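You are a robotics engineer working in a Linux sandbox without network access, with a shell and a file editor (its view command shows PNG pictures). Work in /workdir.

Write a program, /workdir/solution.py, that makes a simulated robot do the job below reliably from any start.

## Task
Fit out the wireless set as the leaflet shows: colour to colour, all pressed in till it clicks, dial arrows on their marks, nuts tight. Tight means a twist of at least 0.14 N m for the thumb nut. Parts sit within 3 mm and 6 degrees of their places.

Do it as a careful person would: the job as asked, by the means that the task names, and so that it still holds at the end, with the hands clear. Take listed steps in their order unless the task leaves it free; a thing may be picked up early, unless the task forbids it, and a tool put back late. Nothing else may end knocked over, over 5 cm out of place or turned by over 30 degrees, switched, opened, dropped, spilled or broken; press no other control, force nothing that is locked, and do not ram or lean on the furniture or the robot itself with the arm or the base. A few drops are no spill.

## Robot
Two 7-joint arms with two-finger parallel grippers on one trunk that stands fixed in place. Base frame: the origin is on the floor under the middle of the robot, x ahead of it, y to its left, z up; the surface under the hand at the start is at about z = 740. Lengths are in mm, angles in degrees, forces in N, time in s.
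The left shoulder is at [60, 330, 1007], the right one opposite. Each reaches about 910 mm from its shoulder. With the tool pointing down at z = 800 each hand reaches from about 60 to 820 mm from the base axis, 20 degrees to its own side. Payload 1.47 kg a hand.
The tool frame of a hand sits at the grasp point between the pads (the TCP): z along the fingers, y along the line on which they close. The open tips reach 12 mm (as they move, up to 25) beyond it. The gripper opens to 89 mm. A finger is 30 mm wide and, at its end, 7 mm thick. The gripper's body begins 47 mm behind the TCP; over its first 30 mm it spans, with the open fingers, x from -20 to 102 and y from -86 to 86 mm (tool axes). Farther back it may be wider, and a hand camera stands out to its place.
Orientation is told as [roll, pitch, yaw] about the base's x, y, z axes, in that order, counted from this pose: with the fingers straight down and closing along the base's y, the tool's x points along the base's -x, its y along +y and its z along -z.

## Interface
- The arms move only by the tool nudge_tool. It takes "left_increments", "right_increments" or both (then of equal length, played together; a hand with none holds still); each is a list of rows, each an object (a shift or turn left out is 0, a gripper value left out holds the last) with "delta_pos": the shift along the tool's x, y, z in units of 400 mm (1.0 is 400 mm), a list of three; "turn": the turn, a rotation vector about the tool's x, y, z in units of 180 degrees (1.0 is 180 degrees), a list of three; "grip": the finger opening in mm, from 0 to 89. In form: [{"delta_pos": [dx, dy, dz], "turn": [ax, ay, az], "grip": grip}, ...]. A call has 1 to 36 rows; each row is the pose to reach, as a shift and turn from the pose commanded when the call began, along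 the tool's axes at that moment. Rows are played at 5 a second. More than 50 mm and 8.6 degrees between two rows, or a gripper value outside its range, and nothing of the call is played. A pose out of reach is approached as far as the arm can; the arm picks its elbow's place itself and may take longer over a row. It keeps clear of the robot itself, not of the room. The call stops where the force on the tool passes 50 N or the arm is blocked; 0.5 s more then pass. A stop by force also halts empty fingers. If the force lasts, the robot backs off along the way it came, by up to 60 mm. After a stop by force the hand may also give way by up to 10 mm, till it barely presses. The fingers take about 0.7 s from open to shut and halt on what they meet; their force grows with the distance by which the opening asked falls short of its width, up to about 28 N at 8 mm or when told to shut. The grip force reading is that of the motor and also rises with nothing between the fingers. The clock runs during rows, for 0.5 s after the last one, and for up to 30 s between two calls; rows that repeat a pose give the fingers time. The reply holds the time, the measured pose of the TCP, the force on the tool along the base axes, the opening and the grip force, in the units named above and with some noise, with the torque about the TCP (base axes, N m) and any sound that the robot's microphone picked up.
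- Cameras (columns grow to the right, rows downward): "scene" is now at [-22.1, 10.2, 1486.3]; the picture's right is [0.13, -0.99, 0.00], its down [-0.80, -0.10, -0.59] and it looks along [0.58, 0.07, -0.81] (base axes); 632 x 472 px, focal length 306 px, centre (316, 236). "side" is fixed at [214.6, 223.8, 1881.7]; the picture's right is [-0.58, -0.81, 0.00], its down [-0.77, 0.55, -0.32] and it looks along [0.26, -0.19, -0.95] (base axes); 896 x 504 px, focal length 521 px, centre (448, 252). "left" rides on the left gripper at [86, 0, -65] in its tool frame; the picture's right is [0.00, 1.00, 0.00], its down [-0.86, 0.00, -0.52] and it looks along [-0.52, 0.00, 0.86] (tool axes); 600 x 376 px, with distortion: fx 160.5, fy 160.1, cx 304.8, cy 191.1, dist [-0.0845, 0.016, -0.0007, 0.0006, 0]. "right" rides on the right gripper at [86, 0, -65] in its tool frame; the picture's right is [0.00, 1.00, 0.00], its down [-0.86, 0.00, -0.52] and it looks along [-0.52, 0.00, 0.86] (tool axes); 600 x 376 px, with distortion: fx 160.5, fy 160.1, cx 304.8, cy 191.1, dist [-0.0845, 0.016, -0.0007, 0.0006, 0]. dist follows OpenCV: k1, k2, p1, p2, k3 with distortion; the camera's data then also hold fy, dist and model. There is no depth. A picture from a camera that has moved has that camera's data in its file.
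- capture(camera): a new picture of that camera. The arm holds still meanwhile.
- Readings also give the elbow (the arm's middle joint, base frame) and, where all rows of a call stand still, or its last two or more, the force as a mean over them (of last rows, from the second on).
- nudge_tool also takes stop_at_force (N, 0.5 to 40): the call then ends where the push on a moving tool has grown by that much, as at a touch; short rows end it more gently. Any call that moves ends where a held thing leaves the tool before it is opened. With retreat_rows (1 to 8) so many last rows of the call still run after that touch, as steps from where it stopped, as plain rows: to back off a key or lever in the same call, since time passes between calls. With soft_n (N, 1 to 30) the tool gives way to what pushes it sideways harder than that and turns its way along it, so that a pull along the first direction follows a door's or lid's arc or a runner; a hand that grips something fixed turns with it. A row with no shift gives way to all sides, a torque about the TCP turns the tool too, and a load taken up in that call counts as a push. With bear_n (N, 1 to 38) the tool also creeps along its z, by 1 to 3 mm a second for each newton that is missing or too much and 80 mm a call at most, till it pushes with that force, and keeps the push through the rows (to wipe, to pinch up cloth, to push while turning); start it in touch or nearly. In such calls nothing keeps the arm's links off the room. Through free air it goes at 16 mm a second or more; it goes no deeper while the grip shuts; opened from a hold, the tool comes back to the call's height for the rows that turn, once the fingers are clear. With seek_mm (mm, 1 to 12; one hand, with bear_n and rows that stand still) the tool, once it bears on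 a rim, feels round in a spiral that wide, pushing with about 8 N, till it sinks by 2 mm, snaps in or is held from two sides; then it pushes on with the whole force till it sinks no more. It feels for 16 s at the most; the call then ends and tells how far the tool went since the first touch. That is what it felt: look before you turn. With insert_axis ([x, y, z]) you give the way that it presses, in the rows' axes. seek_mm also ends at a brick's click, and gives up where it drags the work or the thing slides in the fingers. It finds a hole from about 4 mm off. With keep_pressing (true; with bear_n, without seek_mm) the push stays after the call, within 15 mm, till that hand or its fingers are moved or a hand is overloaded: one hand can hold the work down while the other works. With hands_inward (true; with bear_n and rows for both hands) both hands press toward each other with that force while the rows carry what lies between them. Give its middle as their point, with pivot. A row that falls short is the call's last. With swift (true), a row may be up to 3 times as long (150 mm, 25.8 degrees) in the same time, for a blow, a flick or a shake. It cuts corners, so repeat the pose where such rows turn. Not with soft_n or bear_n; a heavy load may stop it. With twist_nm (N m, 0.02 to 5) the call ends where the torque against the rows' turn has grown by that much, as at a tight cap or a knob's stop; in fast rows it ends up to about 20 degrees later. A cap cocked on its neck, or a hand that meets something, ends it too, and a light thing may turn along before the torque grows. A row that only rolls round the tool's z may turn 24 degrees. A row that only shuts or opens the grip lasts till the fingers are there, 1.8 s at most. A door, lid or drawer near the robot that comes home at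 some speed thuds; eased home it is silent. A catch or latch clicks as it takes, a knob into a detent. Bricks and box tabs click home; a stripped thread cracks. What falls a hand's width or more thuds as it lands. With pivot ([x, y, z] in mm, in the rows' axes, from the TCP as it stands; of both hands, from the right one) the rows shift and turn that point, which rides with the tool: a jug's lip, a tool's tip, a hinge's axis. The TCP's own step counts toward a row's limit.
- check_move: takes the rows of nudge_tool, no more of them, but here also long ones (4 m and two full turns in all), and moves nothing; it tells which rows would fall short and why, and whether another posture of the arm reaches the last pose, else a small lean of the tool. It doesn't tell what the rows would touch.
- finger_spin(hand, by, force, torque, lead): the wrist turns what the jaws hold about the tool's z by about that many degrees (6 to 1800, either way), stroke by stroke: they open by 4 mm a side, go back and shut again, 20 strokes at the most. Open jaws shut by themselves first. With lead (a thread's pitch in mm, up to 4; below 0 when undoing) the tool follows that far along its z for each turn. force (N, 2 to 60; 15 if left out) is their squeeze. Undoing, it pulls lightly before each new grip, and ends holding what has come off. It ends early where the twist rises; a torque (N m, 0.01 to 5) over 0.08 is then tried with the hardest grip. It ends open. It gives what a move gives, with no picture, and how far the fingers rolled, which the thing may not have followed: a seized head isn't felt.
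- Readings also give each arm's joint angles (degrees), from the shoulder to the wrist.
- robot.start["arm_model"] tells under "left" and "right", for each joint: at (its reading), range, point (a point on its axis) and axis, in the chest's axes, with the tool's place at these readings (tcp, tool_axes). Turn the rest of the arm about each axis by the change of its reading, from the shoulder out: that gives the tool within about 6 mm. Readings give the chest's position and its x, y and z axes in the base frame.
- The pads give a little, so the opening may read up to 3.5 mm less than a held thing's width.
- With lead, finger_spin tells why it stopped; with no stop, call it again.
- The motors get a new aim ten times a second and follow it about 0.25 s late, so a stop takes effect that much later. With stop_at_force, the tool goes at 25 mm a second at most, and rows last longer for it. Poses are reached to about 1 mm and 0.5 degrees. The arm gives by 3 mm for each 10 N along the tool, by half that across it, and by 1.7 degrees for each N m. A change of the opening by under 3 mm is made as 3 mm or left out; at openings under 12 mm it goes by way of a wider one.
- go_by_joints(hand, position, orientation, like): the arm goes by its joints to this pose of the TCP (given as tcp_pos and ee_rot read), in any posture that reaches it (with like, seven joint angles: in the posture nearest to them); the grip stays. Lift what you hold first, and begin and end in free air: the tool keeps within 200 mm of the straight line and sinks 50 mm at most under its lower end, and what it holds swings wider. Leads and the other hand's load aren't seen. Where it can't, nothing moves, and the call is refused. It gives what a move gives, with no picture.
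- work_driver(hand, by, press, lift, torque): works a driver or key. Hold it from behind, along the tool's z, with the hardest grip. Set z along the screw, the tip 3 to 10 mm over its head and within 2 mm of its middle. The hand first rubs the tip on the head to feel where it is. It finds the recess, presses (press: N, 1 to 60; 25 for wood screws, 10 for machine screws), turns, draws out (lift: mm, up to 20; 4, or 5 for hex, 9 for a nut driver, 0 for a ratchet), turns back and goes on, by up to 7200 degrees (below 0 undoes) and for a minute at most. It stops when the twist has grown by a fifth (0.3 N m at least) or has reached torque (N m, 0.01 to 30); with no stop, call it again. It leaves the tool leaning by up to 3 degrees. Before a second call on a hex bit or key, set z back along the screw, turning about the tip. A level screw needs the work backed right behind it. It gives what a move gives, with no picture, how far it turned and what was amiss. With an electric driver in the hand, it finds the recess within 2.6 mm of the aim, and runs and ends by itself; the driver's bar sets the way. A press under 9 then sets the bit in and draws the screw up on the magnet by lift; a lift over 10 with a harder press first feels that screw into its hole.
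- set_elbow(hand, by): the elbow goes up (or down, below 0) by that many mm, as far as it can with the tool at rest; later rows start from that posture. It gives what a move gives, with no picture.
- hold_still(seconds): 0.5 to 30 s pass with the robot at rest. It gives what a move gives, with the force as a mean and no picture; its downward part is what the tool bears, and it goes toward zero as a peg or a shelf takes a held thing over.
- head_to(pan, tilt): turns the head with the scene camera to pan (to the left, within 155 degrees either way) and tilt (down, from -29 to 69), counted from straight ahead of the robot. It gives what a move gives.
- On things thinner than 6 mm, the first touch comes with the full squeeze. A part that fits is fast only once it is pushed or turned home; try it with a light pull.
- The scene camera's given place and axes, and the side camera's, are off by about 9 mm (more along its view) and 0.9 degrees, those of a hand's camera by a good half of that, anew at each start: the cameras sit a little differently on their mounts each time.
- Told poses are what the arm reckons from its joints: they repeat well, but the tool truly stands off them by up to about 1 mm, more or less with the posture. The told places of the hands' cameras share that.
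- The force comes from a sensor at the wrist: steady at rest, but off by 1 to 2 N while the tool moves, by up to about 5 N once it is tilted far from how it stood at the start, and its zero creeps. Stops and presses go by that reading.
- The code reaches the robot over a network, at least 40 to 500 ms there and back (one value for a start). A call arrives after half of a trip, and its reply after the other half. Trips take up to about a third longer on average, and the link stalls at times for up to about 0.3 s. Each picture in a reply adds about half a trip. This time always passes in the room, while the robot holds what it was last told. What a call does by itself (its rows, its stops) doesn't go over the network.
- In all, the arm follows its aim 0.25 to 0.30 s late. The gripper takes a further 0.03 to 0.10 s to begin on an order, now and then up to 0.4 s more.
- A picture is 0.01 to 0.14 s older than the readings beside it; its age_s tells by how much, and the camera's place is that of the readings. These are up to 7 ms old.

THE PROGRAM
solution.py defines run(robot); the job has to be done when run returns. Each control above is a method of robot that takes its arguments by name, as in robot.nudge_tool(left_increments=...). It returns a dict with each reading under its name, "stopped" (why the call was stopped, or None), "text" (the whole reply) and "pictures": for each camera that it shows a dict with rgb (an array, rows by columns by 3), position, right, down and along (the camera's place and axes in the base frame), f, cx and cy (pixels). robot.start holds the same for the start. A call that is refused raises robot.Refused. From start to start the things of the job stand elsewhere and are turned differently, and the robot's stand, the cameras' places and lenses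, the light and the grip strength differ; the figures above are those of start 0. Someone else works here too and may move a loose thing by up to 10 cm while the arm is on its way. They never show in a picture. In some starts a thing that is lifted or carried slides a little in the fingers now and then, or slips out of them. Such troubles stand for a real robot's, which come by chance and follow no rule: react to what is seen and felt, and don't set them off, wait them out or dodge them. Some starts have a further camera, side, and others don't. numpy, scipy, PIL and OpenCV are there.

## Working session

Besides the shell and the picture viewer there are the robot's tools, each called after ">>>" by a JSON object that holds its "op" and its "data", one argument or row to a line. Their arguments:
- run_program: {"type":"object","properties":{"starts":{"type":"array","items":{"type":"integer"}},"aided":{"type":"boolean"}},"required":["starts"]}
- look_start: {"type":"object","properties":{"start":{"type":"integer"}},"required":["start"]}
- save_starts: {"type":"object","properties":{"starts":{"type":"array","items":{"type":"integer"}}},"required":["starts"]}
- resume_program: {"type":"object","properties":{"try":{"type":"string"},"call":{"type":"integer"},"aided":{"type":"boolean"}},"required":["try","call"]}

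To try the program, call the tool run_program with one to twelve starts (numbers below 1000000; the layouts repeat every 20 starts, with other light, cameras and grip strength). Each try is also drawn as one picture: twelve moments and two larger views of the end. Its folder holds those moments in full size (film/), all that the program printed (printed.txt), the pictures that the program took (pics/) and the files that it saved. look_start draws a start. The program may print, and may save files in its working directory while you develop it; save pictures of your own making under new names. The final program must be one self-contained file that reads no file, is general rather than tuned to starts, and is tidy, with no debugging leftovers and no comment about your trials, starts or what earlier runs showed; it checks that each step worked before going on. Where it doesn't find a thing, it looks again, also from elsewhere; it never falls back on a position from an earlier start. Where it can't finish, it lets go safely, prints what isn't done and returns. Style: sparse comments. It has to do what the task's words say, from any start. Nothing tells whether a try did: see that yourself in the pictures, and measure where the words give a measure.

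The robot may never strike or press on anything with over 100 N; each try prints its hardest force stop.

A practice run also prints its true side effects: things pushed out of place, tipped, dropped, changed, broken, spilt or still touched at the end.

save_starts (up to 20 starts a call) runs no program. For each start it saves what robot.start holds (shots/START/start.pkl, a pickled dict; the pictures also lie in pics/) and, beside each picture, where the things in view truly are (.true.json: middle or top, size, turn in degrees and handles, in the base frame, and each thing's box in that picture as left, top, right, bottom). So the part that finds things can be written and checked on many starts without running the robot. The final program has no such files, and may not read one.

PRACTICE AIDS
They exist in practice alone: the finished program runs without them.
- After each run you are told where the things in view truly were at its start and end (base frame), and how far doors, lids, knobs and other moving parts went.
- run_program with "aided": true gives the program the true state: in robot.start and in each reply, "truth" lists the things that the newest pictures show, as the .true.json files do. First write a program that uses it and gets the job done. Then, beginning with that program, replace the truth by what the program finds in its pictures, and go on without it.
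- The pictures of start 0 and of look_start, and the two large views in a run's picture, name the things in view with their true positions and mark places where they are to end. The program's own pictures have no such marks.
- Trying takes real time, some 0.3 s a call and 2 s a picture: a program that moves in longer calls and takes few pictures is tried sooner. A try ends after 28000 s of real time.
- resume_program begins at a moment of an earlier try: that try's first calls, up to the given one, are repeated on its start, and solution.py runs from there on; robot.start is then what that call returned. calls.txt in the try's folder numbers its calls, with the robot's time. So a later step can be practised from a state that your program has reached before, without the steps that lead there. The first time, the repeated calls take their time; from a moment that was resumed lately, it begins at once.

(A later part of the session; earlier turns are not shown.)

```bash
cd /workdir && cat src/j_arm.py src/k_grasp.py
```

```text
# ---------------------------------------------------------------- the arms

class Trouble(Exception):
    """A step did not work out."""


CAMERA = pose(np.array([[0, 1, 0], [-0.8551, 0, -0.5184], [-0.5184, 0, 0.8551]]).T, [86, 0, -65])
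BODY = np.array([(x, y, -63, 17) for x in (-6, 6) for y in (-33, 0, 33)]
                + [(0, -20, -105, 33), (0, 20, -105, 33), (0, 0, -145, 46), (0, 0, -200, 47), (0, 0, -255, 50), (92, 0, -74, 19), (62, 0, -105, 18)], float)
LIMB = np.array([np.eye(7)[a] * (1 - share) + np.eye(7)[b] * share
                 for a, b, share in ((4, 3, 0), (4, 3, 0.25), (4, 3, 0.5), (4, 3, 0.75), (4, 3, 1), (2, 0, 0.1), (2, 0, 0.5))])
LIMB_RADII = np.array([70, 62, 62, 62, 68, 62, 62.0])
TRUNK = post(75, 700, 1070, 60, 330) + post(75, 700, 1070, 60, -330) + post(60, 700, 1560, -30, 0) + box((-300, 160), (-700, 700), (0, 745))


def finger_spheres(width):
    """Centres and radii of spheres that fill both fingers; the first eight are the tips' corners."""
    finger = [(x, y, 0, 0) for x in (-15, 15) for y in (0, 7)] + [(x, 3.5, 3.5, 3.5) for x in (-11.5, -4, 4, 11.5)]
    finger += [(x, 4.5, back, 4.5) for x in (-10.5, 0, 10.5) for back in (12, 22, 33)]
    finger += [(x, 8.5, back, 8.5) for x in (-5, 5) for back in (48, 61)] + [(0, 19, 62, 10), (0, 31, 72, 11)]
    return np.array([(x, side * (width / 2 + y), tip_reach(width) - back, r) for x, y, back, r in finger for side in (-1, 1)])


def clearance(frames, spheres, world):
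    return np.min(world.distance(carry(frames, spheres[..., :3])) - spheres[..., 3], axis=-1)


def balls(centres, radii):
    return Solids(pose(pos=centres), np.outer(radii, (0.95, 0.95, 0.9)), np.ones(len(radii)))


class Arm:
    def __init__(self, robot, hand, state):
        self.robot, self.hand, self.state, self.camera = robot, hand, state, Camera()
        self.kin = Kinematics(robot.start["arm_model"][hand], pose(np.array(state["chest axes"]).T, state["chest position"]))
        self.side = np.sign(self.kin.shoulder[1])
        self.aim, self.load, self.hold, self.grasp, self.clicks = self.tool, None, None, None, 0

    @property
    def tool(self):
        return pose(from_angles(self.state[f"{self.hand}_ee_rot"]), self.state[f"{self.hand}_tcp_pos"])

    @property
    def q(self):
        return np.array(self.state[f"{self.hand}_joint angles"], float)

    @property
    def width(self):
        return self.state[f"{self.hand}_grip_width"]

    def call(self, control, **arguments):
        try:
            reply = getattr(self.robot, control)(**arguments)
        except self.robot.Refused as refusal:
            raise Trouble(f"{control} was refused: {refusal}") from None
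        self.state.update({key: value for key, value in reply.items() if key.startswith(HANDS)})
        self.clicks += any(line.startswith("heard") and ("snap" in line or "click" in line) for line in reply["text"].splitlines())
        if self.load:
            self.load.frame = self.tool @ self.hold
        return reply

    def capture(self):
        return View(self.camera, self.robot.capture(camera=self.hand)["pictures"][self.hand], self.tool, self.width)

    def rows(self, targets, grip=None, step=30.0, least=1):
        """Rows that lead from the commanded pose through the targets."""
        frames = [self.aim]
        for target in targets:
            start, way = frames[-1], untwist(inverse(frames[-1]) @ target)
            count = int(max(least, np.ceil(np.linalg.norm(way[:3]) / step), np.ceil(np.linalg.norm(way[3:]) / min(8, step))))
            frames += [between(start, target, (k + 1) / count) for k in range(count)]
        ways = [untwist(inverse(self.aim) @ frame) for frame in frames[1:]]
        extra = {} if grip is None else {"grip": float(np.clip(grip, 0, 89))}
        return [{"delta_pos": (way[:3] / 400).tolist(), "turn": (way[3:] / 180).tolist(), **extra} for way in ways]

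    def arrive(self, target, reply):
        miss = untwist(inverse(target) @ self.tool)
        there = not reply["stopped"] and np.linalg.norm(miss[:3]) < 3 and np.linalg.norm(miss[3:]) < 2
        self.aim = target if there else self.tool
        return there

    def nudge(self, *targets, grip=None, step=30.0, **options):
        """Move in straight lines; gives whether the tool got there, and the reply."""
        reply = self.call("nudge_tool", **{f"{self.hand}_increments": self.rows(targets, grip, step)}, **options)
        return self.arrive(targets[-1], reply), reply

    def bear(self, force, seek):
        """Feel downward for a hole and push into it."""
        down = (-self.aim[2, :3]).tolist()
        reply = self.call("nudge_tool", **{f"{self.hand}_increments": self.rows([self.aim], least=3)}, bear_n=force, seek_mm=seek, insert_axis=down)
        self.aim = self.tool
        return reply

    def grip(self, width):
        self.call("nudge_tool", **{f"{self.hand}_increments": [{"grip": float(np.clip(width, 0, 89))}]})

    def spheres(self):
        load = [] if self.load is None else [np.pad(carry(self.hold, self.load.kind.shape.skin[::5, :3]), ((0, 0), (0, 1)), constant_values=3)]
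        return np.concatenate([finger_spheres(self.width)[np.r_[0:8, 34:46]], BODY] + load)

    def solids(self):
        limb = balls(LIMB @ self.kin.forward(self.q)[1], LIMB_RADII)
        hand = (gripper_solids(self.width) + balls(BODY[6:, :3], BODY[6:, 3])).moved(self.tool)
        return limb + hand + (self.load.solids if self.load else Solids())

    def limb_clearance(self, places, world):
        return np.min((world + TRUNK).distance(LIMB[:5] @ places) - LIMB_RADII[:5], axis=-1)

    def reach(self, tools, world, near=None, step=10.0, cling=1.0):
        """For each tool pose the cost of its best posture (infinite without one), and that posture."""
        costs, best = np.full(len(tools), np.inf), np.zeros((len(tools), 7))
        index, q, slack = self.kin.postures(tools, step) if len(tools) else ([], None, None)
        if not len(index):
            return costs, best
        places, room = self.kin.forward(q)[1], np.minimum(q - self.kin.low, self.kin.high - q)
        cost = (np.sum((np.maximum(25 - room, 0) / 12) ** 2, axis=1) + (np.maximum(30 - slack, 0) / 16) ** 2
                + (np.maximum(20 - np.abs(q[:, 5]), 0) / 12) ** 2 + (np.maximum(1300 - places[:, 3, 2], 0) / 170) ** 2 + np.abs(q[:, 4]) / 200)
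        if near is not None:
            cost += cling * (np.max(np.abs(q - near), axis=1) / 100 + np.sum(np.abs(q - near)[:, :6], axis=1) / 300)
        order = np.lexsort((cost, index))
        order = order[(np.arange(len(order)) - np.searchsorted(index[order], index[order]) < 6) & (slack[order] > 4) & (room[order].min(axis=1) > 6)]
        order = order[self.limb_clearance(places[order], world) > 8][::-1]
        costs[index[order]], best[index[order]] = cost[order], q[order]
        return costs, best

    def clear_way(self, a, b, world, bounds):
        """Whether the joints can turn evenly from a to b without the arm coming nearer to things than it must."""
        tools, places = self.kin.forward(np.linspace(a, b, int(np.max(np.abs(b - a)) / 4) + 3))
        gap = np.minimum(clearance(tools, self.spheres(), world + TRUNK), self.limb_clearance(places, world))
        gone = np.linspace(0, 1, len(gap)) * (np.linalg.norm(tools[-1, :3, 3] - tools[0, :3, 3]) + np.max(np.abs(b - a)))
        need = np.minimum(25, np.minimum(gap[0] - 3 + 0.15 * gone, gap[-1] - 3 + 0.15 * gone[::-1]))
        return np.all(gap >= need) and (bounds is None or np.all(bounds(tools[:, :3, 3]) | (np.minimum(gone, gone[::-1]) < 70)))

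    def find_way(self, goal, world, bounds):
        """Postures by which to pass to the goal, if need be high above the work."""
        start = self.q
        if self.clear_way(start, goal, world, bounds):
            return [goal]
        lifts = []
        for q, tool in zip((start, goal), self.kin.forward([start, goal])[0]):
            inward = unit((np.array([480, self.side * 100, 0]) - tool[:3, 3]) * (1, 1, 0))
            tools = shifted(tool, np.array([(up * Z + aside * inward) for up in (50, 110, 190, 280) for aside in (0, 60, 140)]))
            cost, found = self.reach(tools, world, q, 4.0)
            good = np.isfinite(cost) & (clearance(tools, self.spheres(), world + TRUNK) > 15)
            lifts.append([q] + [via for via in found[good] if self.clear_way(q, via, world, None)])
        tools = pose(spin(Z, np.arange(0, 360, 45))[:, None] @ TOOL_DOWN, [(430, self.side * y, 1080) for y in (0, 180, 360)]).reshape(-1, 4, 4)
        cost, found = self.reach(tools, world, (start + goal) / 2)
        ways = [[a, b] for a in lifts[0] for b in lifts[1]]
        ways += [[a, via, b] for a in lifts[0][::3] for b in lifts[1][::3] for via in found[np.isfinite(cost)]]

        def length(way):
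            turns = np.max(np.abs(np.diff([start, *way, goal], axis=0)), axis=1)
            return turns.sum() + 40 * np.sum(turns > 0)

        ways.sort(key=length)
        for limits in (bounds, None):
            for way in ways[:300]:
                if all(self.clear_way(a, b, world, limits) for a, b in zip(way, way[1:])):
                    return [q for q in way if q is not start and q is not goal] + [goal]
        raise Trouble("no clear way")

    def swing(self, q, tool):
        """Go by the joints, in stages short enough to keep near straight lines."""
        path = self.kin.forward(np.linspace(self.q, q, 11))[0]
        points = path[:, :3, 3]
        bulge = np.linalg.norm(points - np.linspace(points[0], points[-1], 11), axis=1).max()
        if bulge > 140 or points[:, 2].min() < points[[0, -1], 2].min() - 30:
            self.swing((self.q + q) / 2, path[5])
            return self.swing(q, tool)
        reply = self.call("go_by_joints", hand=self.hand, position=tool[:3, 3].tolist(), orientation=to_angles(tool[:3, :3]), like=q.tolist())
        if not self.arrive(tool, reply) and (reply["stopped"] or np.linalg.norm(self.tool[:3, 3] - tool[:3, 3]) > 8):
            raise Trouble("the arm did not get there")

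    def travel(self, q, tool, world, bounds=None):
        for via in self.find_way(q, world, bounds)[:-1]:
            self.swing(via, self.kin.forward(via)[0])
        self.swing(q, tool)


# ---------------------------------------------------------------- grasps

def stretch_of(low, high):
    """Contact points along a part's axis, and the length that each stands for."""
    count = max(3, round((high - low) / 2))
    return np.outer(low + (np.arange(count) + 0.5) / count * (high - low), Z), (high - low) / count


def annulus(inner, outer, step):
    points = level_grid(pose(), outer, outer, 0, step).reshape(-1, 3)
    radii = np.linalg.norm(points, axis=1)
    return points[(radii >= inner) & (radii <= outer)][:, (0, 2, 1)], step ** 2 / 8


def grips_of(name):
    """Where the pads can take a part: the turn that brings y onto the closing line, the width, the contact, and a cost."""
    across, endwise, sideways = np.eye(3), spin(X, 90), spin(Z, 90)
    if name == "link":
        return [(across, 16, (np.array([(x, 0, z) for x in range(-44, 45, 4) for z in (-1.5, 0, 1.5)]), 1.6), 0)]
    if name.endswith("coil"):
        radius, (line, length) = COIL_RADII[name.split()[0]], stretch_of(-9, 9)
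        return [(sideways, 19, annulus(15, radius - 1, 4), 0), (across, 2 * radius, (line[:, ::-1], length), 0.8)]
    if name.endswith("valve"):
        widest = 31 if name.startswith("orange") else 20
        return [(across, 43.5, (stretch_of(widest - 5, widest + 5)[0], 2.8), 0)]
    if name.endswith("plug"):
        return [(across, 14, stretch_of(-7, 17), 0), (endwise, 37.7, annulus(0, 3, 1.5), 2)]
    return {"nut": [(across, 21.7, stretch_of(-3.3, 7.5), 0), (across, 14, stretch_of(-7.5, -3.3), 0), (endwise, 15, annulus(2.5, 7, 2), 1)],
            "cartridge": [(across, 12.2, stretch_of(-27, 27), 0)],
            "knob": [(across, 24, stretch_of(-11.3, 10.6), 0), (endwise, 22.8, annulus(3, 11, 3), 1)],
            "dial": [(across, 34.4, stretch_of(-7, 10.3), 0), (across, 61.6, (stretch_of(-11.3, -9.8)[0], 1.5), 2)]}[name]


class Grasps:
    """The tool poses in which a kind of part can be held, in the part's frame; each stands for all its copies about z."""
    GAP = 3.0

    def __init__(self, kind):
        self.copies = pose(spin(Z, np.arange(0, 360, 15 if kind.round else 180)))
        grips, rows = grips_of(kind.name), []
        for way, ((turn, width, (points, length), extra), lean) in enumerate(itertools.product(grips, range(0, 360, 15))):
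            rot, fingers, found = spin(Y, lean) @ TOOL_DOWN, finger_spheres(width), []
            across, deep = points @ rot[:, 0], points @ rot[:, 2]
            middle = points.mean(axis=0) * (width != 37.7) @ rot[:, 0]
            for aside, depth in itertools.product(np.arange(-40, 41, 4), (2.5, 3.5, 5, 7, 9, 12, 16, 21, 28)):
                u, d = across - middle - aside, deep.min() + depth - deep
                contact = np.clip(np.minimum(15 - np.abs(u), np.minimum(d, 37 - d)), 0, 5) / 5 * length
                if contact.sum() > 0.9:
                    origin = rot @ (middle + aside, 0, deep.min() + depth - tip_reach(width))
                    centre = turn @ (contact @ points) / contact.sum()
                    cost = extra + 1.5 * np.log(max(1, 14 / contact.sum())) + abs(contact @ u) / contact.sum() / 20 + np.linalg.norm(centre) / 50
                    found.append((cost + abs(depth - 16) / 100, pose(turn @ rot, turn @ origin), width, way, centre))
            gaps_left = clearance(np.array([row[1] for row in found]), np.r_[fingers, BODY[:6]], kind.shape.solids) if found else []
            found = sorted((row for row, gap in zip(found, gaps_left) if gap > -0.7), key=lambda row: row[0])
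            rows += found[:3] + found[3::1 + len(found) // 28]
        self.cost, self.frames, self.width, self.way, self.centre = (np.array(column) for column in zip(*rows))
        self.fingers = np.array([np.r_[finger_spheres(width)[:8], finger_spheres(width + 2 * self.GAP)] for width in self.width])
        self.leaders = np.unique(self.way, return_index=True)[1]
        self.way = np.searchsorted(self.way[self.leaders], self.way)

    def frame(self, index):
        copy, k = np.divmod(index, len(self.frames))
        return self.copies[copy] @ self.frames[k]

    def judge(self, frame, world, arms, steepest=95.0, ease=60.0):
        """The cost of each grasp [arm, copy, grasp] with the part at this frame, tilts costing more the less the ease."""
        tools = (frame @ self.copies)[:, None] @ self.frames[self.leaders]
        tilt, place = angle_between(tools[..., :3, 2], -Z), frame[:3, 3]
        world, ways = world.near(place, 700), np.full((len(arms),) + tilt.shape, np.inf)
        wide, close = (world + TRUNK).near(place, 330), world.near(place, 135)
        large = world[world.halves.max(axis=1) > 50]
        free = tilt <= steepest
        free[free] = clearance(tools[free], BODY, wide) > -15
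        for k, arm in enumerate(arms):
            ways[k][free] = arm.reach(shifted(tools[free], 40 * Z), large)[0] + (tilt[free] / ease) ** 2
        cost = ways[:, :, self.way] + self.cost
        copy, k = np.nonzero(np.isfinite(cost).any(axis=0))
        tools = (frame @ self.copies)[copy] @ self.frames[k]
        tops = close.frames[:, 2, 3] + close.halves[:, 2]
        flat = (np.abs(close.frames[:, 2, 2]) > 0.999) & (close.halves[:, 0] > 50) & (tops < place[2])
        low = clearance(tools, self.fingers[k, :16], close[flat])
        copy, k, tools, low = (column[low > 0.7] for column in (copy, k, tools, low))
        near = np.minimum(clearance(tools, self.fingers[k], close[~flat]), 4 + clearance(tools, self.fingers[k], close[flat]))
        body = clearance(tools, BODY, wide)
        risk = np.full(cost.shape[1:], np.inf)
        risk[copy, k] = np.where((near > 0.7) & (body > 3), np.maximum(2 - low, 0) / 2 + (np.maximum(5 - near, 0) / 3) ** 2 + (np.maximum(15 - body, 0) / 10) ** 2, np.inf)
        return cost + risk

    def apart(self, first, second):
        """How far two grippers keep from each other when they hold the part by these grasps."""
        relative = inverse(self.frame(first)) @ self.frame(second)
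        first, second = np.broadcast_arrays(first % len(self.frames), second % len(self.frames))
        gap = np.full(len(relative), -1.0)
        for width in np.unique(self.width[first]):
            pick = (self.width[first] == width) & (relative[:, 2, 2] < 0.3)
            hand = gripper_solids(width) + gripper_solids(width + 10)[1:] + balls(BODY[6:, :3], BODY[6:, 3])
            gap[pick] = clearance(relative[pick], self.fingers[second[pick], :24], hand[:9])
            pick &= gap > 1.5
            gap[pick] = np.minimum(clearance(relative[pick], self.fingers[second[pick]], hand), clearance(relative[pick], BODY, hand) / 3)
        return gap

    def hand_over(self, taking, giving, dice):
        """The cheapest pair of grasps, out of these two tables of costs, in which two hands can hold the part at once."""
        options = []
        for table in (taking, giving):
            ranks = (table + dice.uniform(0, 0.3, table.shape)).argsort(axis=0).argsort(axis=0)
            options.append(np.flatnonzero(np.isfinite(table) & (ranks < 4)))
        if not (len(options[0]) and len(options[1])):
            return np.inf, None, None
        first, second = (dice.choice(option, 6000) for option in options)
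        for sweep in range(5):
            gap = self.apart(first, second)
            cost = np.where(gap > 1.8, taking.flat[first] + giving.flat[second] + (np.maximum(6 - gap, 0) / 3) ** 2, np.inf)
            best = cost.min(), first[cost.argmin()], second[cost.argmin()]
            if np.isinf(best[0]):
                break
            first, second = np.broadcast_arrays(*((options[0], best[2]) if sweep % 2 else (best[1], options[1])))
        return best
```

```bash
cd /workdir && cat src/l_plan.py src/m_look.py
```

```text
# ---------------------------------------------------------------- planning

@dataclass(eq=False)
class Seat:
    """Where a part belongs, in the case's frame, and how far above that it enters."""
    kind: Kind
    frame: np.ndarray
    entry: float
    done: bool = False
    fast: bool = False

    @property
    def force(self):
        return 10 if self.kind.name in ("link", "nut") else 30


def leaflet():
    steps = [("link", np.mean(STUDS, axis=0), 829.5, 17, np.eye(3))]
    steps += [("nut", stud, 839.5, 12, np.eye(3)) for stud in STUDS]
    steps += [("cartridge", CLIPS, 831, 14, spin(Y, 90))]
    steps += [("knob", shaft, 832.5, 13, np.eye(3)) for shaft in KNOB_SHAFTS]
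    steps += [("dial", shaft, 832.5, 13, np.eye(3)) for shaft in DIAL_SHAFTS]
    steps += [(f"{paint} plug", place, 839.4, 11, np.eye(3)) for paint, *place in PLUG_SOCKETS]
    steps += [(f"{paint} coil", place, 844.5 + COIL_RADII[paint], 12, np.eye(3)) for paint, *place in COIL_SOCKETS]
    steps += [(f"{paint} valve", place, 867, 17, spin(Z, -90)) for paint, *place in VALVE_SOCKETS]
    return [Seat(KINDS[name], pose(rot, [*place, z]), entry) for name, place, z, entry, rot in steps]


@dataclass
class Grip:
    arm: Arm
    frame: np.ndarray
    width: float


@dataclass
class Move:
    """A part's way from where it lies to a seat or a resting place, by one grip or by two with a change of hands."""
    cost: float = np.inf
    grips: tuple = ()
    target: np.ndarray = None
    seat: Seat = None


class Planner:
    def __init__(self, room, arms, parts):
        self.room, self.arms, self.parts, self.dice = room, arms, parts, np.random.default_rng(0)

    def world(self, *without):
        held = [arm.load for arm in self.arms]
        return self.room.ground() + self.room.walls() + union(part.solids for part in self.parts if part not in (*without, *held))

    def join(self, part, taking, giving, target, keyed):
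        """The best move, given the costs of the grasps where the part lies and at the target."""
        grasps, spare = part.kind.grasps, inverse(part.frame) @ levelled(part.kind, part.frame)
        free = giving if keyed else np.broadcast_to(giving.min(axis=1, keepdims=True), giving.shape)
        total = taking + free
        arm, index = np.divmod(total.argmin(), total[0].size)
        cost, holds = total.min(), [(arm, index)]
        for first, second in ((0, 1), (1, 0)):
            if taking[first].min() + free[second].min() + 4.5 < cost:
                pair, take, give = grasps.hand_over(taking[first], free[second], self.dice)
                if pair + 3 < cost:
                    cost, holds = pair + 3, [(first, take), (second, give)]
        if np.isinf(cost):
            return Move()
        arm, (copy, k) = holds[-1][0], np.divmod(holds[-1][1], len(grasps.frames))
        if not keyed:
            target = target @ grasps.copies[giving[arm, :, k].argmin()] @ inverse(grasps.copies[copy])
        grips = [Grip(self.arms[arm], spare @ grasps.frame(index), grasps.width[index % len(grasps.frames)]) for arm, index in holds]
        return Move(cost, grips, target @ inverse(spare))

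    def resting_places(self, part, tilt, toward, world, count=5):
        """Poses in open places on the table, the trays or the panel, the handiest first."""
        room, shape = self.room, part.kind.shape
        points = shape.hull @ spin(Y, tilt).T
        radius, height = np.linalg.norm(points[:, :2], axis=1).max(), -points[:, 2].min()
        spots = level_grid(pose(pos=[(room.near + room.far) / 2, (room.left + room.right) / 2, 0]),
                           (room.far - room.near) / 2, (room.left - room.right) / 2, 0, 15).reshape(-1, 3)
        spots[:, 2] = room.level(spots)
        rims = spots[:, None] + circle(8) * (radius + 12)
        spots = spots[np.all((room.level(rims) == spots[:, 2:]) & room.inside(rims, 20), axis=1)]
        distances = world.distances(spots + 10 * Z)
        rise = world.frames[:, 2, 3] + dot(np.abs(world.frames[:, 2, :3]), world.halves) - spots[:, 2:]
        space, elbow_room = (np.where(rise > least, distances, 1e3).min(axis=1) - radius for least in (2, 60))
        cost = np.linalg.norm(spots - toward, axis=1) / 250 - np.minimum(space, 50) / 25 - np.minimum(elbow_room, 130) / 50 + (spots[:, 2] > TRAY)
        chosen = []
        for spot in spots[space > 8][np.argsort(cost[space > 8])]:
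            if len(chosen) < count and all(np.linalg.norm(spot - other) > 110 for other in chosen):
                chosen.append(spot)
        yaws = (0,) if tilt % 180 == 0 and part.kind.round else (0, 180, 90, 270)
        return [pose(spin(Z, yaw) @ spin(Y, tilt), spot + height * Z) for spot in chosen for yaw in yaws]

    def route(self, part, seat, ready=True):
        """The next move that brings the part toward its seat; one that is not ready has to be stood up first."""
        kind, grasps, world = part.kind, part.kind.grasps, self.world(part)
        start = levelled(kind, part.frame)
        taking = grasps.judge(start, world, self.arms)
        if np.isinf(taking.min()):
            return Move()
        keyed = kind.sort in ("dial", "valve") and ready
        home = self.room.case @ seat.frame @ (inverse(part.frame) @ start if keyed else pose())
        lever = np.linalg.norm((grasps.centre @ seat.frame[:3, :3].T)[:, :2], axis=1) / 15
        homes = [home, home @ REVERSE][:1 + (kind.name == "cartridge")]
        givings = [grasps.judge(frame, world, self.arms, {"nut": 1, "valve": 31}.get(kind.sort, 65), 38) + lever for frame in homes]
        best = min((self.join(part, taking, giving, frame, keyed) for frame, giving in zip(homes, givings) if ready), key=lambda move: move.cost, default=Move())
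        best.seat, onward = seat, np.min(givings, axis=(0, 2))
        for rest in self.resting_places(part, kind.rests[0], (start + home)[:3, 3] / 2, world) if best.cost > 8 else ():
            there = grasps.judge(rest, world, self.arms)
            rest_of_way = np.min(there.min(axis=1) + onward) + 1
            if np.isinf(rest_of_way) and np.isinf(best.cost):
                rest_of_way = there.min() + 30
            if taking.min() + there.min() + rest_of_way < best.cost:
                move = self.join(part, taking, there, rest, False)
                move.cost += rest_of_way
                best = min(best, move, key=lambda move: move.cost)
            if best.cost < taking.min() + onward.min() + 9:
                break
        return best

    def put_aside(self, part, away_from):
        """A move that lays the part down in the open, much as it lies now."""
        kind, world = part.kind, self.world(part)
        start = levelled(kind, part.frame)
        taking, best = kind.grasps.judge(start, world, self.arms), Move()
        tilt = kind.rests[(spin(Y, np.array(kind.rests))[:, 2] @ start[2, :3]).argmax()]
        tilts = dict.fromkeys([kind.rests[0]] if kind.sort == "coil" or tilt == 46 else [kind.rests[0], tilt])
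        for tilt in tilts if np.isfinite(taking.min()) else ():
            for rest in self.resting_places(part, tilt, start[:3, 3], world + post(90, TABLE, PANEL, *away_from[:2]), 3):
                best = min(best, self.join(part, taking, kind.grasps.judge(rest, world, self.arms), rest, False), key=lambda move: move.cost)
                if best.cost < taking.min() + 6:
                    return best
        return best

    def in_the_way(self, part):
        """Loose neighbours without which the part could be taken much more safely, the worst first."""
        def best(*without):
            return part.kind.grasps.judge(levelled(part.kind, part.frame), self.world(part, *without), self.arms).min()

        near = [other for other in self.parts if other is not part and not other.seat and other.solids.distance(part.frame[:3, 3]) < 90]
        if not near or best(*near) + 4 >= best():
            return []
        return sorted(near, key=lambda other: (best(other), other.solids.distance(part.frame[:3, 3])))


# ---------------------------------------------------------------- looking

PARKED = (330, 440, 1130)
VALVE_KEY = Shape(2).block((12.7, 13.1), (-1.5, 1.5), (-35, -21), "white").block((13, 19.5), (-1.5, 1.5), (-38.5, -35.5), "white")


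def eye_pose(eye, yaw, down):
    """The tool pose that brings its camera to this place, looking along the yaw and so many degrees down."""
    rot = spin(Z, yaw) @ spin(Y, np.subtract(down, 58.8)) @ TOOL_DOWN
    return pose(rot, eye - turned(rot, CAMERA[:3, 3]))


def stiff(shift, turn, rot=np.eye(3)):
    """A stiffness for refine, from how far a pose may be off along and about the axes of rot."""
    axes = np.kron(np.eye(2), rot)
    return axes @ np.diag(4 / np.square(np.r_[np.broadcast_to(shift, 3), np.broadcast_to(turn, 3)])) @ axes.T


def best_spin(kind, frame, views, cover, span=180):
    """The frame spun about its axis to where the arrow or key shows, and how plainly it shows."""
    shape, cover = (VALVE_KEY, cover + kind.shape.solids.grown(-1).moved(frame)) if kind.sort == "valve" else (kind.shape, cover)
    frames = frame @ pose(spin(Z, np.arange(-span, span, 1.5)))
    scores = np.sqrt(edge_score(shape, frames, views, cover) * skin_score(shape, frames, views, cover))
    return frames[scores.argmax()], scores.max()


class Lookout:
    """Keeps track of where things are, and moves the arms among them."""

    def __init__(self, robot):
        state = dict(robot.start)
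        self.arms = [Arm(robot, hand, state) for hand in HANDS]
        self.parts = [Part(seat.kind) for seat in leaflet()]
        self.room, self.planner, self.ghosts, self.sweeps = None, None, [], 0

    def other(self, arm):
        return self.arms[arm is self.arms[0]]

    def world(self, arm, *without):
        things = self.planner.world(*without) if self.planner else box((200, 1500), (-1500, 1500), (0, 1010))
        return things + self.other(arm).solids()

    def cover(self, *without):
        return self.planner.world(*without).grown(-0.7)

    def go(self, arm, tool, then=None):
        """Travel to the tool pose, in a posture that also suits the pose that is to follow."""
        world = self.world(arm)
        large = world[world.halves.max(axis=1) > 50]
        first, (q,) = arm.reach((tool if then is None else then)[None], large, arm.q, 2.5)
        second, (q,) = arm.reach(tool[None], large, q, 1.25, 6.0)
        if np.isinf(first + second):
            raise Trouble("out of reach")
        arm.travel(q, tool, world, self.room.inside if arm.load else None)

    def park(self, arm):
        place = np.multiply(PARKED, (1, arm.side, 1))
        if np.linalg.norm(arm.tool[:3, 3] - place) > 20:
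            tools = pose(spin(Z, np.arange(0, 360, 30)) @ TOOL_DOWN, place)
            self.go(arm, tools[arm.reach(tools, Solids(), arm.q, cling=3.0)[0].argmin()])

    def use(self, arm):
        """Have the other arm keep out of this one's way."""
        if not self.other(arm).load:
            self.park(self.other(arm))

    def together(self, tools):
        """Both hands move in straight lines, and each takes a picture."""
        count = max(len(arm.rows([tool], step=45)) for arm, tool in zip(self.arms, tools))
        rows = [arm.rows([tool], 89, 45, count) for arm, tool in zip(self.arms, tools)]
        reply = self.arms[0].call("nudge_tool", **{f"{hand}_increments": own + own[-1:] * 2 for hand, own in zip(HANDS, rows)})
        for arm, tool in zip(self.arms, tools):
            arm.arrive(tool, reply)
        return [arm.capture() for arm in self.arms]

    def overview(self):
        """Views from high above, and the case's frame as they show it."""
        views = []
        for x, apart, yaw, down in ((314, 330, 0, 59), (560, 340, 180, 79), (480, 250, 180, 85), (640, 420, 180, 70)):
            for arm in self.arms:
                self.go(arm, eye_pose([x, 70 + arm.side * apart, 1160], yaw, down))
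                views.append(arm.capture())
            if len(views) >= 4:
                case, likeness = spot_case(views)
                if likeness > 0.2:
                    return views, case
        raise Trouble("the set was not found")

    def view_panel(self, case):
        views = []
        for arm in self.arms:
            self.use(arm)
            for yaw, down in ((-100, 60), (-140, 85), (180, 50), (130, 85), (90, 75)):
                eye = case[:3, 3] + (-20, 80 * arm.side, PANEL) - 195 * spin(Z, arm.side * yaw) @ spin(Y, down) @ X
                tool = eye_pose(np.minimum(eye, (self.room.far - 45, 1e4, 1e4)), arm.side * yaw, down)
                with suppress(Trouble):
                    self.go(arm, shifted(tool, max(0, 40 - clearance(tool, arm.spheres(), self.planner.world())) * Z))
                    views.append(arm.capture())
        return views

    def survey(self):
        """Find the set, tune the cameras on its panel, and find the parts."""
        views, case = self.overview()
        self.room = Room(case)
        self.room.extras = box((0, 1500), (-1500, 1500), (0, 865))
        self.planner = Planner(self.room, self.arms, self.parts)
        close = self.view_panel(case)
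        self.room.case, agreeing = calibrate(close, case, [arm.camera for arm in self.arms])
        if agreeing.mean() < 0.5:
            raise Trouble("the panel was not recognised")
        for arm in self.arms:
            balance(close, self.room.case, arm.camera)
        self.room.trays = np.array([find_tray(views, self.room.case, end) for end in (-1, 1)])
        low = self.sweep()
        self.room.measure(views + low)
        self.room.measure_back(views + low, Solids())
        self.find(self.parts, low)
        self.room.measure_back(views + low, union(part.solids for part in self.parts))

    def sweep(self):
        """Low views all over the table, from other places each time."""
        (_, right, _), (far, left, _) = self.room.spread()
        ahead, aside, down = ((0, 0, 74), (-40, 70, 88), (20, -60, 58))[self.sweeps % 3]
        self.sweeps += 1
        height = 1000 if any(part.seat and part.kind.sort in ("coil", "valve") for part in self.parts) else 972
        xs, ys = far + ahead - np.array([50, 150, 250, 350]), np.linspace(left + 30, right - 30, 6) + aside
        stops = [[eye_pose([x, ys[lane + k], height + down - 74], 180, down) for k in (0, 3)] for lane in range(3) for x in xs[::(-1) ** lane]]
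        for arm, tool in zip(self.arms, stops[0]):
            self.go(arm, tool)
        return [view for tools in stops for view in self.together(tools)]

    def find(self, parts, views, near=None):
        """Look for these parts in the views, all over the table or about a place."""
        room = self.room
        low, high = np.array([room.near, room.right, 0]), np.array([room.far + 70, room.left, PANEL + 1 if self.sweeps > 1 else TRAY + 1])
        if near is not None:
            low, high = np.maximum(low, near - 170), np.r_[np.minimum(high, near + 170)[:2], PANEL + 1]
        for part in parts:
            part.frame = None
        find_parts(parts, [part for part in self.parts if part not in parts] + self.ghosts, views, room, low, high)

    def look(self, place, size, count, arms=None, without=(), wanted=(), downs=(35, 52, 70), distances=(90, 125, 170)):
        """Pictures of a place from several sides, the first ones from about the wanted directions."""
        yaw, down, distance, aside, lower = np.array(list(itertools.product(range(0, 360, 30), downs, distances, (-35, 0, 35), (0, 15)))).T
        rays = spin(Z, yaw) @ spin(Y, down) @ X
        eyes = place - rays * (distance + size)[:, None]
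        tools, spheres = eye_pose(eyes, yaw + aside, down + lower), np.r_[finger_spheres(89)[np.r_[0:8, 34:46]], BODY]
        points = place + np.r_[circle(5) * 0.6, [0.4 * Z]] * size
        hidden = self.cover(*without).near(place, 200).hide(*np.broadcast_arrays(points, eyes[:, None])).mean(axis=1)
        cost = distance / 40 + np.abs(aside) / 50 + 8 * hidden
        tips = carry(tools, spheres[:8, :3])
        cost[(clearance(tools, spheres, self.planner.world()) < 15) | np.any(tips[..., 2] < self.room.level(tips) + 40, axis=1)] = np.inf
        views, wanted = [], list(wanted)
        for _ in range(count + 4):
            extra = angle_between(-rays, wanted[len(views)]) / 12 if len(views) < len(wanted) else 0
            best = np.argsort(cost + extra)[:150]
            costs = np.array([arm.reach(tools[best], self.room.walls(), arm.q)[0] + (cost + extra)[best] + 2 * (bool(views) and arm.camera is not views[-1].camera)
                              + 99 * (clearance(tools[best], spheres, self.other(arm).solids() if self.other(arm).load else Solids()) < 20) for arm in arms or self.arms])
            if len(views) == count or costs.min() > 99:
                break
            arm, pick = (arms or self.arms)[costs.min(axis=1).argmin()], best[costs.min(axis=0).argmin()]
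            cost[pick] = np.inf
            with suppress(Trouble):
                self.use(arm)
                if arm.width < 85:
                    arm.grip(89)
                self.go(arm, tools[pick])
                views.append(arm.capture())
                cost += 9 * np.maximum(1 - angle_between(rays, rays[pick]) / 85, 0) ** 2
        return views

    def size_up(self, part, views):
        """Fit the part afresh near where it was taken to be; gives whether it is there."""
        kind, place = part.kind, part.frame[:3, 3]
        cover, ground = self.cover(part).near(place, 200), self.planner.world(part).near(place, 90)
        fits = [polish(kind, part.frame[None], views, cover, ground)]
        if kind.round and (kind.sort != "valve" or fits[0][1] < kind.sure):
            patch = kind.patches[0]
            fits.append(fit_at(kind, patch, carry(fits[0][0], patch.anchors).mean(axis=0), views, cover, ground))
        frame, part.score = max(fits, key=lambda fit: fit[1])
        if part.score > 0.75 * kind.sure:
            part.frame = frame
        return part.score > 0.75 * kind.sure

    def inspect(self, part):
        """Make sure of the part's pose from close by; gives whether its arrow or key, if it has one, is known too."""
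        kind, place, axis = part.kind, part.frame[:3, 3], part.frame[:3, 2]
        size = np.linalg.norm(kind.shape.hull, axis=1).max()
        ends = [axis + 0.6 * Z, 0.6 * Z - axis] if kind.name == "knob" and abs(axis[2]) < 0.6 else []
        views = self.look(place, size, 3, without=[part], wanted=ends)
        if not (views and self.size_up(part, views)):
            self.ghosts.append(Part(kind, part.frame))
            part.frame = None
            self.seek_near(part, place)
            raise Trouble(f"the {kind.name} was not where it had been seen")
        if kind.sort not in ("valve", "dial"):
            return True
        if part.frame[2, 2] < (0.97 if kind.sort == "valve" else 0.3):
            return False
        for _ in range(3):
            frame, plainness = best_spin(kind, part.frame, views, self.cover(part).near(place, 200))
            if plainness > 0.3:
                part.frame = frame
                return True
            views += self.look(place, size, 1, without=[part], wanted=[0.7 * Z - unit(sum(unit(view.eye - place) for view in views) * (1, 1, 0))])
        return False

    def seek_near(self, part, place):
        place = place * (1, 1, 0) + (self.room.level(place) + 15) * Z
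        views = self.look(place, 70, 4, downs=(55, 75), distances=(130, 160))
        self.ghosts, ghosts = [], self.ghosts
        self.find([part], views, place)
        self.ghosts = ghosts

    def locate(self, kind):
        """The loose part of this kind that was seen best; sweeps the table for it if need be."""
        for _ in range(3):
            loose = [part for part in self.parts if not part.seat]
            seen = [part for part in loose if part.kind is kind and part.frame is not None]
            if seen:
                return max(seen, key=lambda part: part.score - part.troubles)
            self.find([part for part in loose if part.frame is None], self.sweep())
            self.ghosts = []
        raise Trouble(f"no {kind.name} was found")
```

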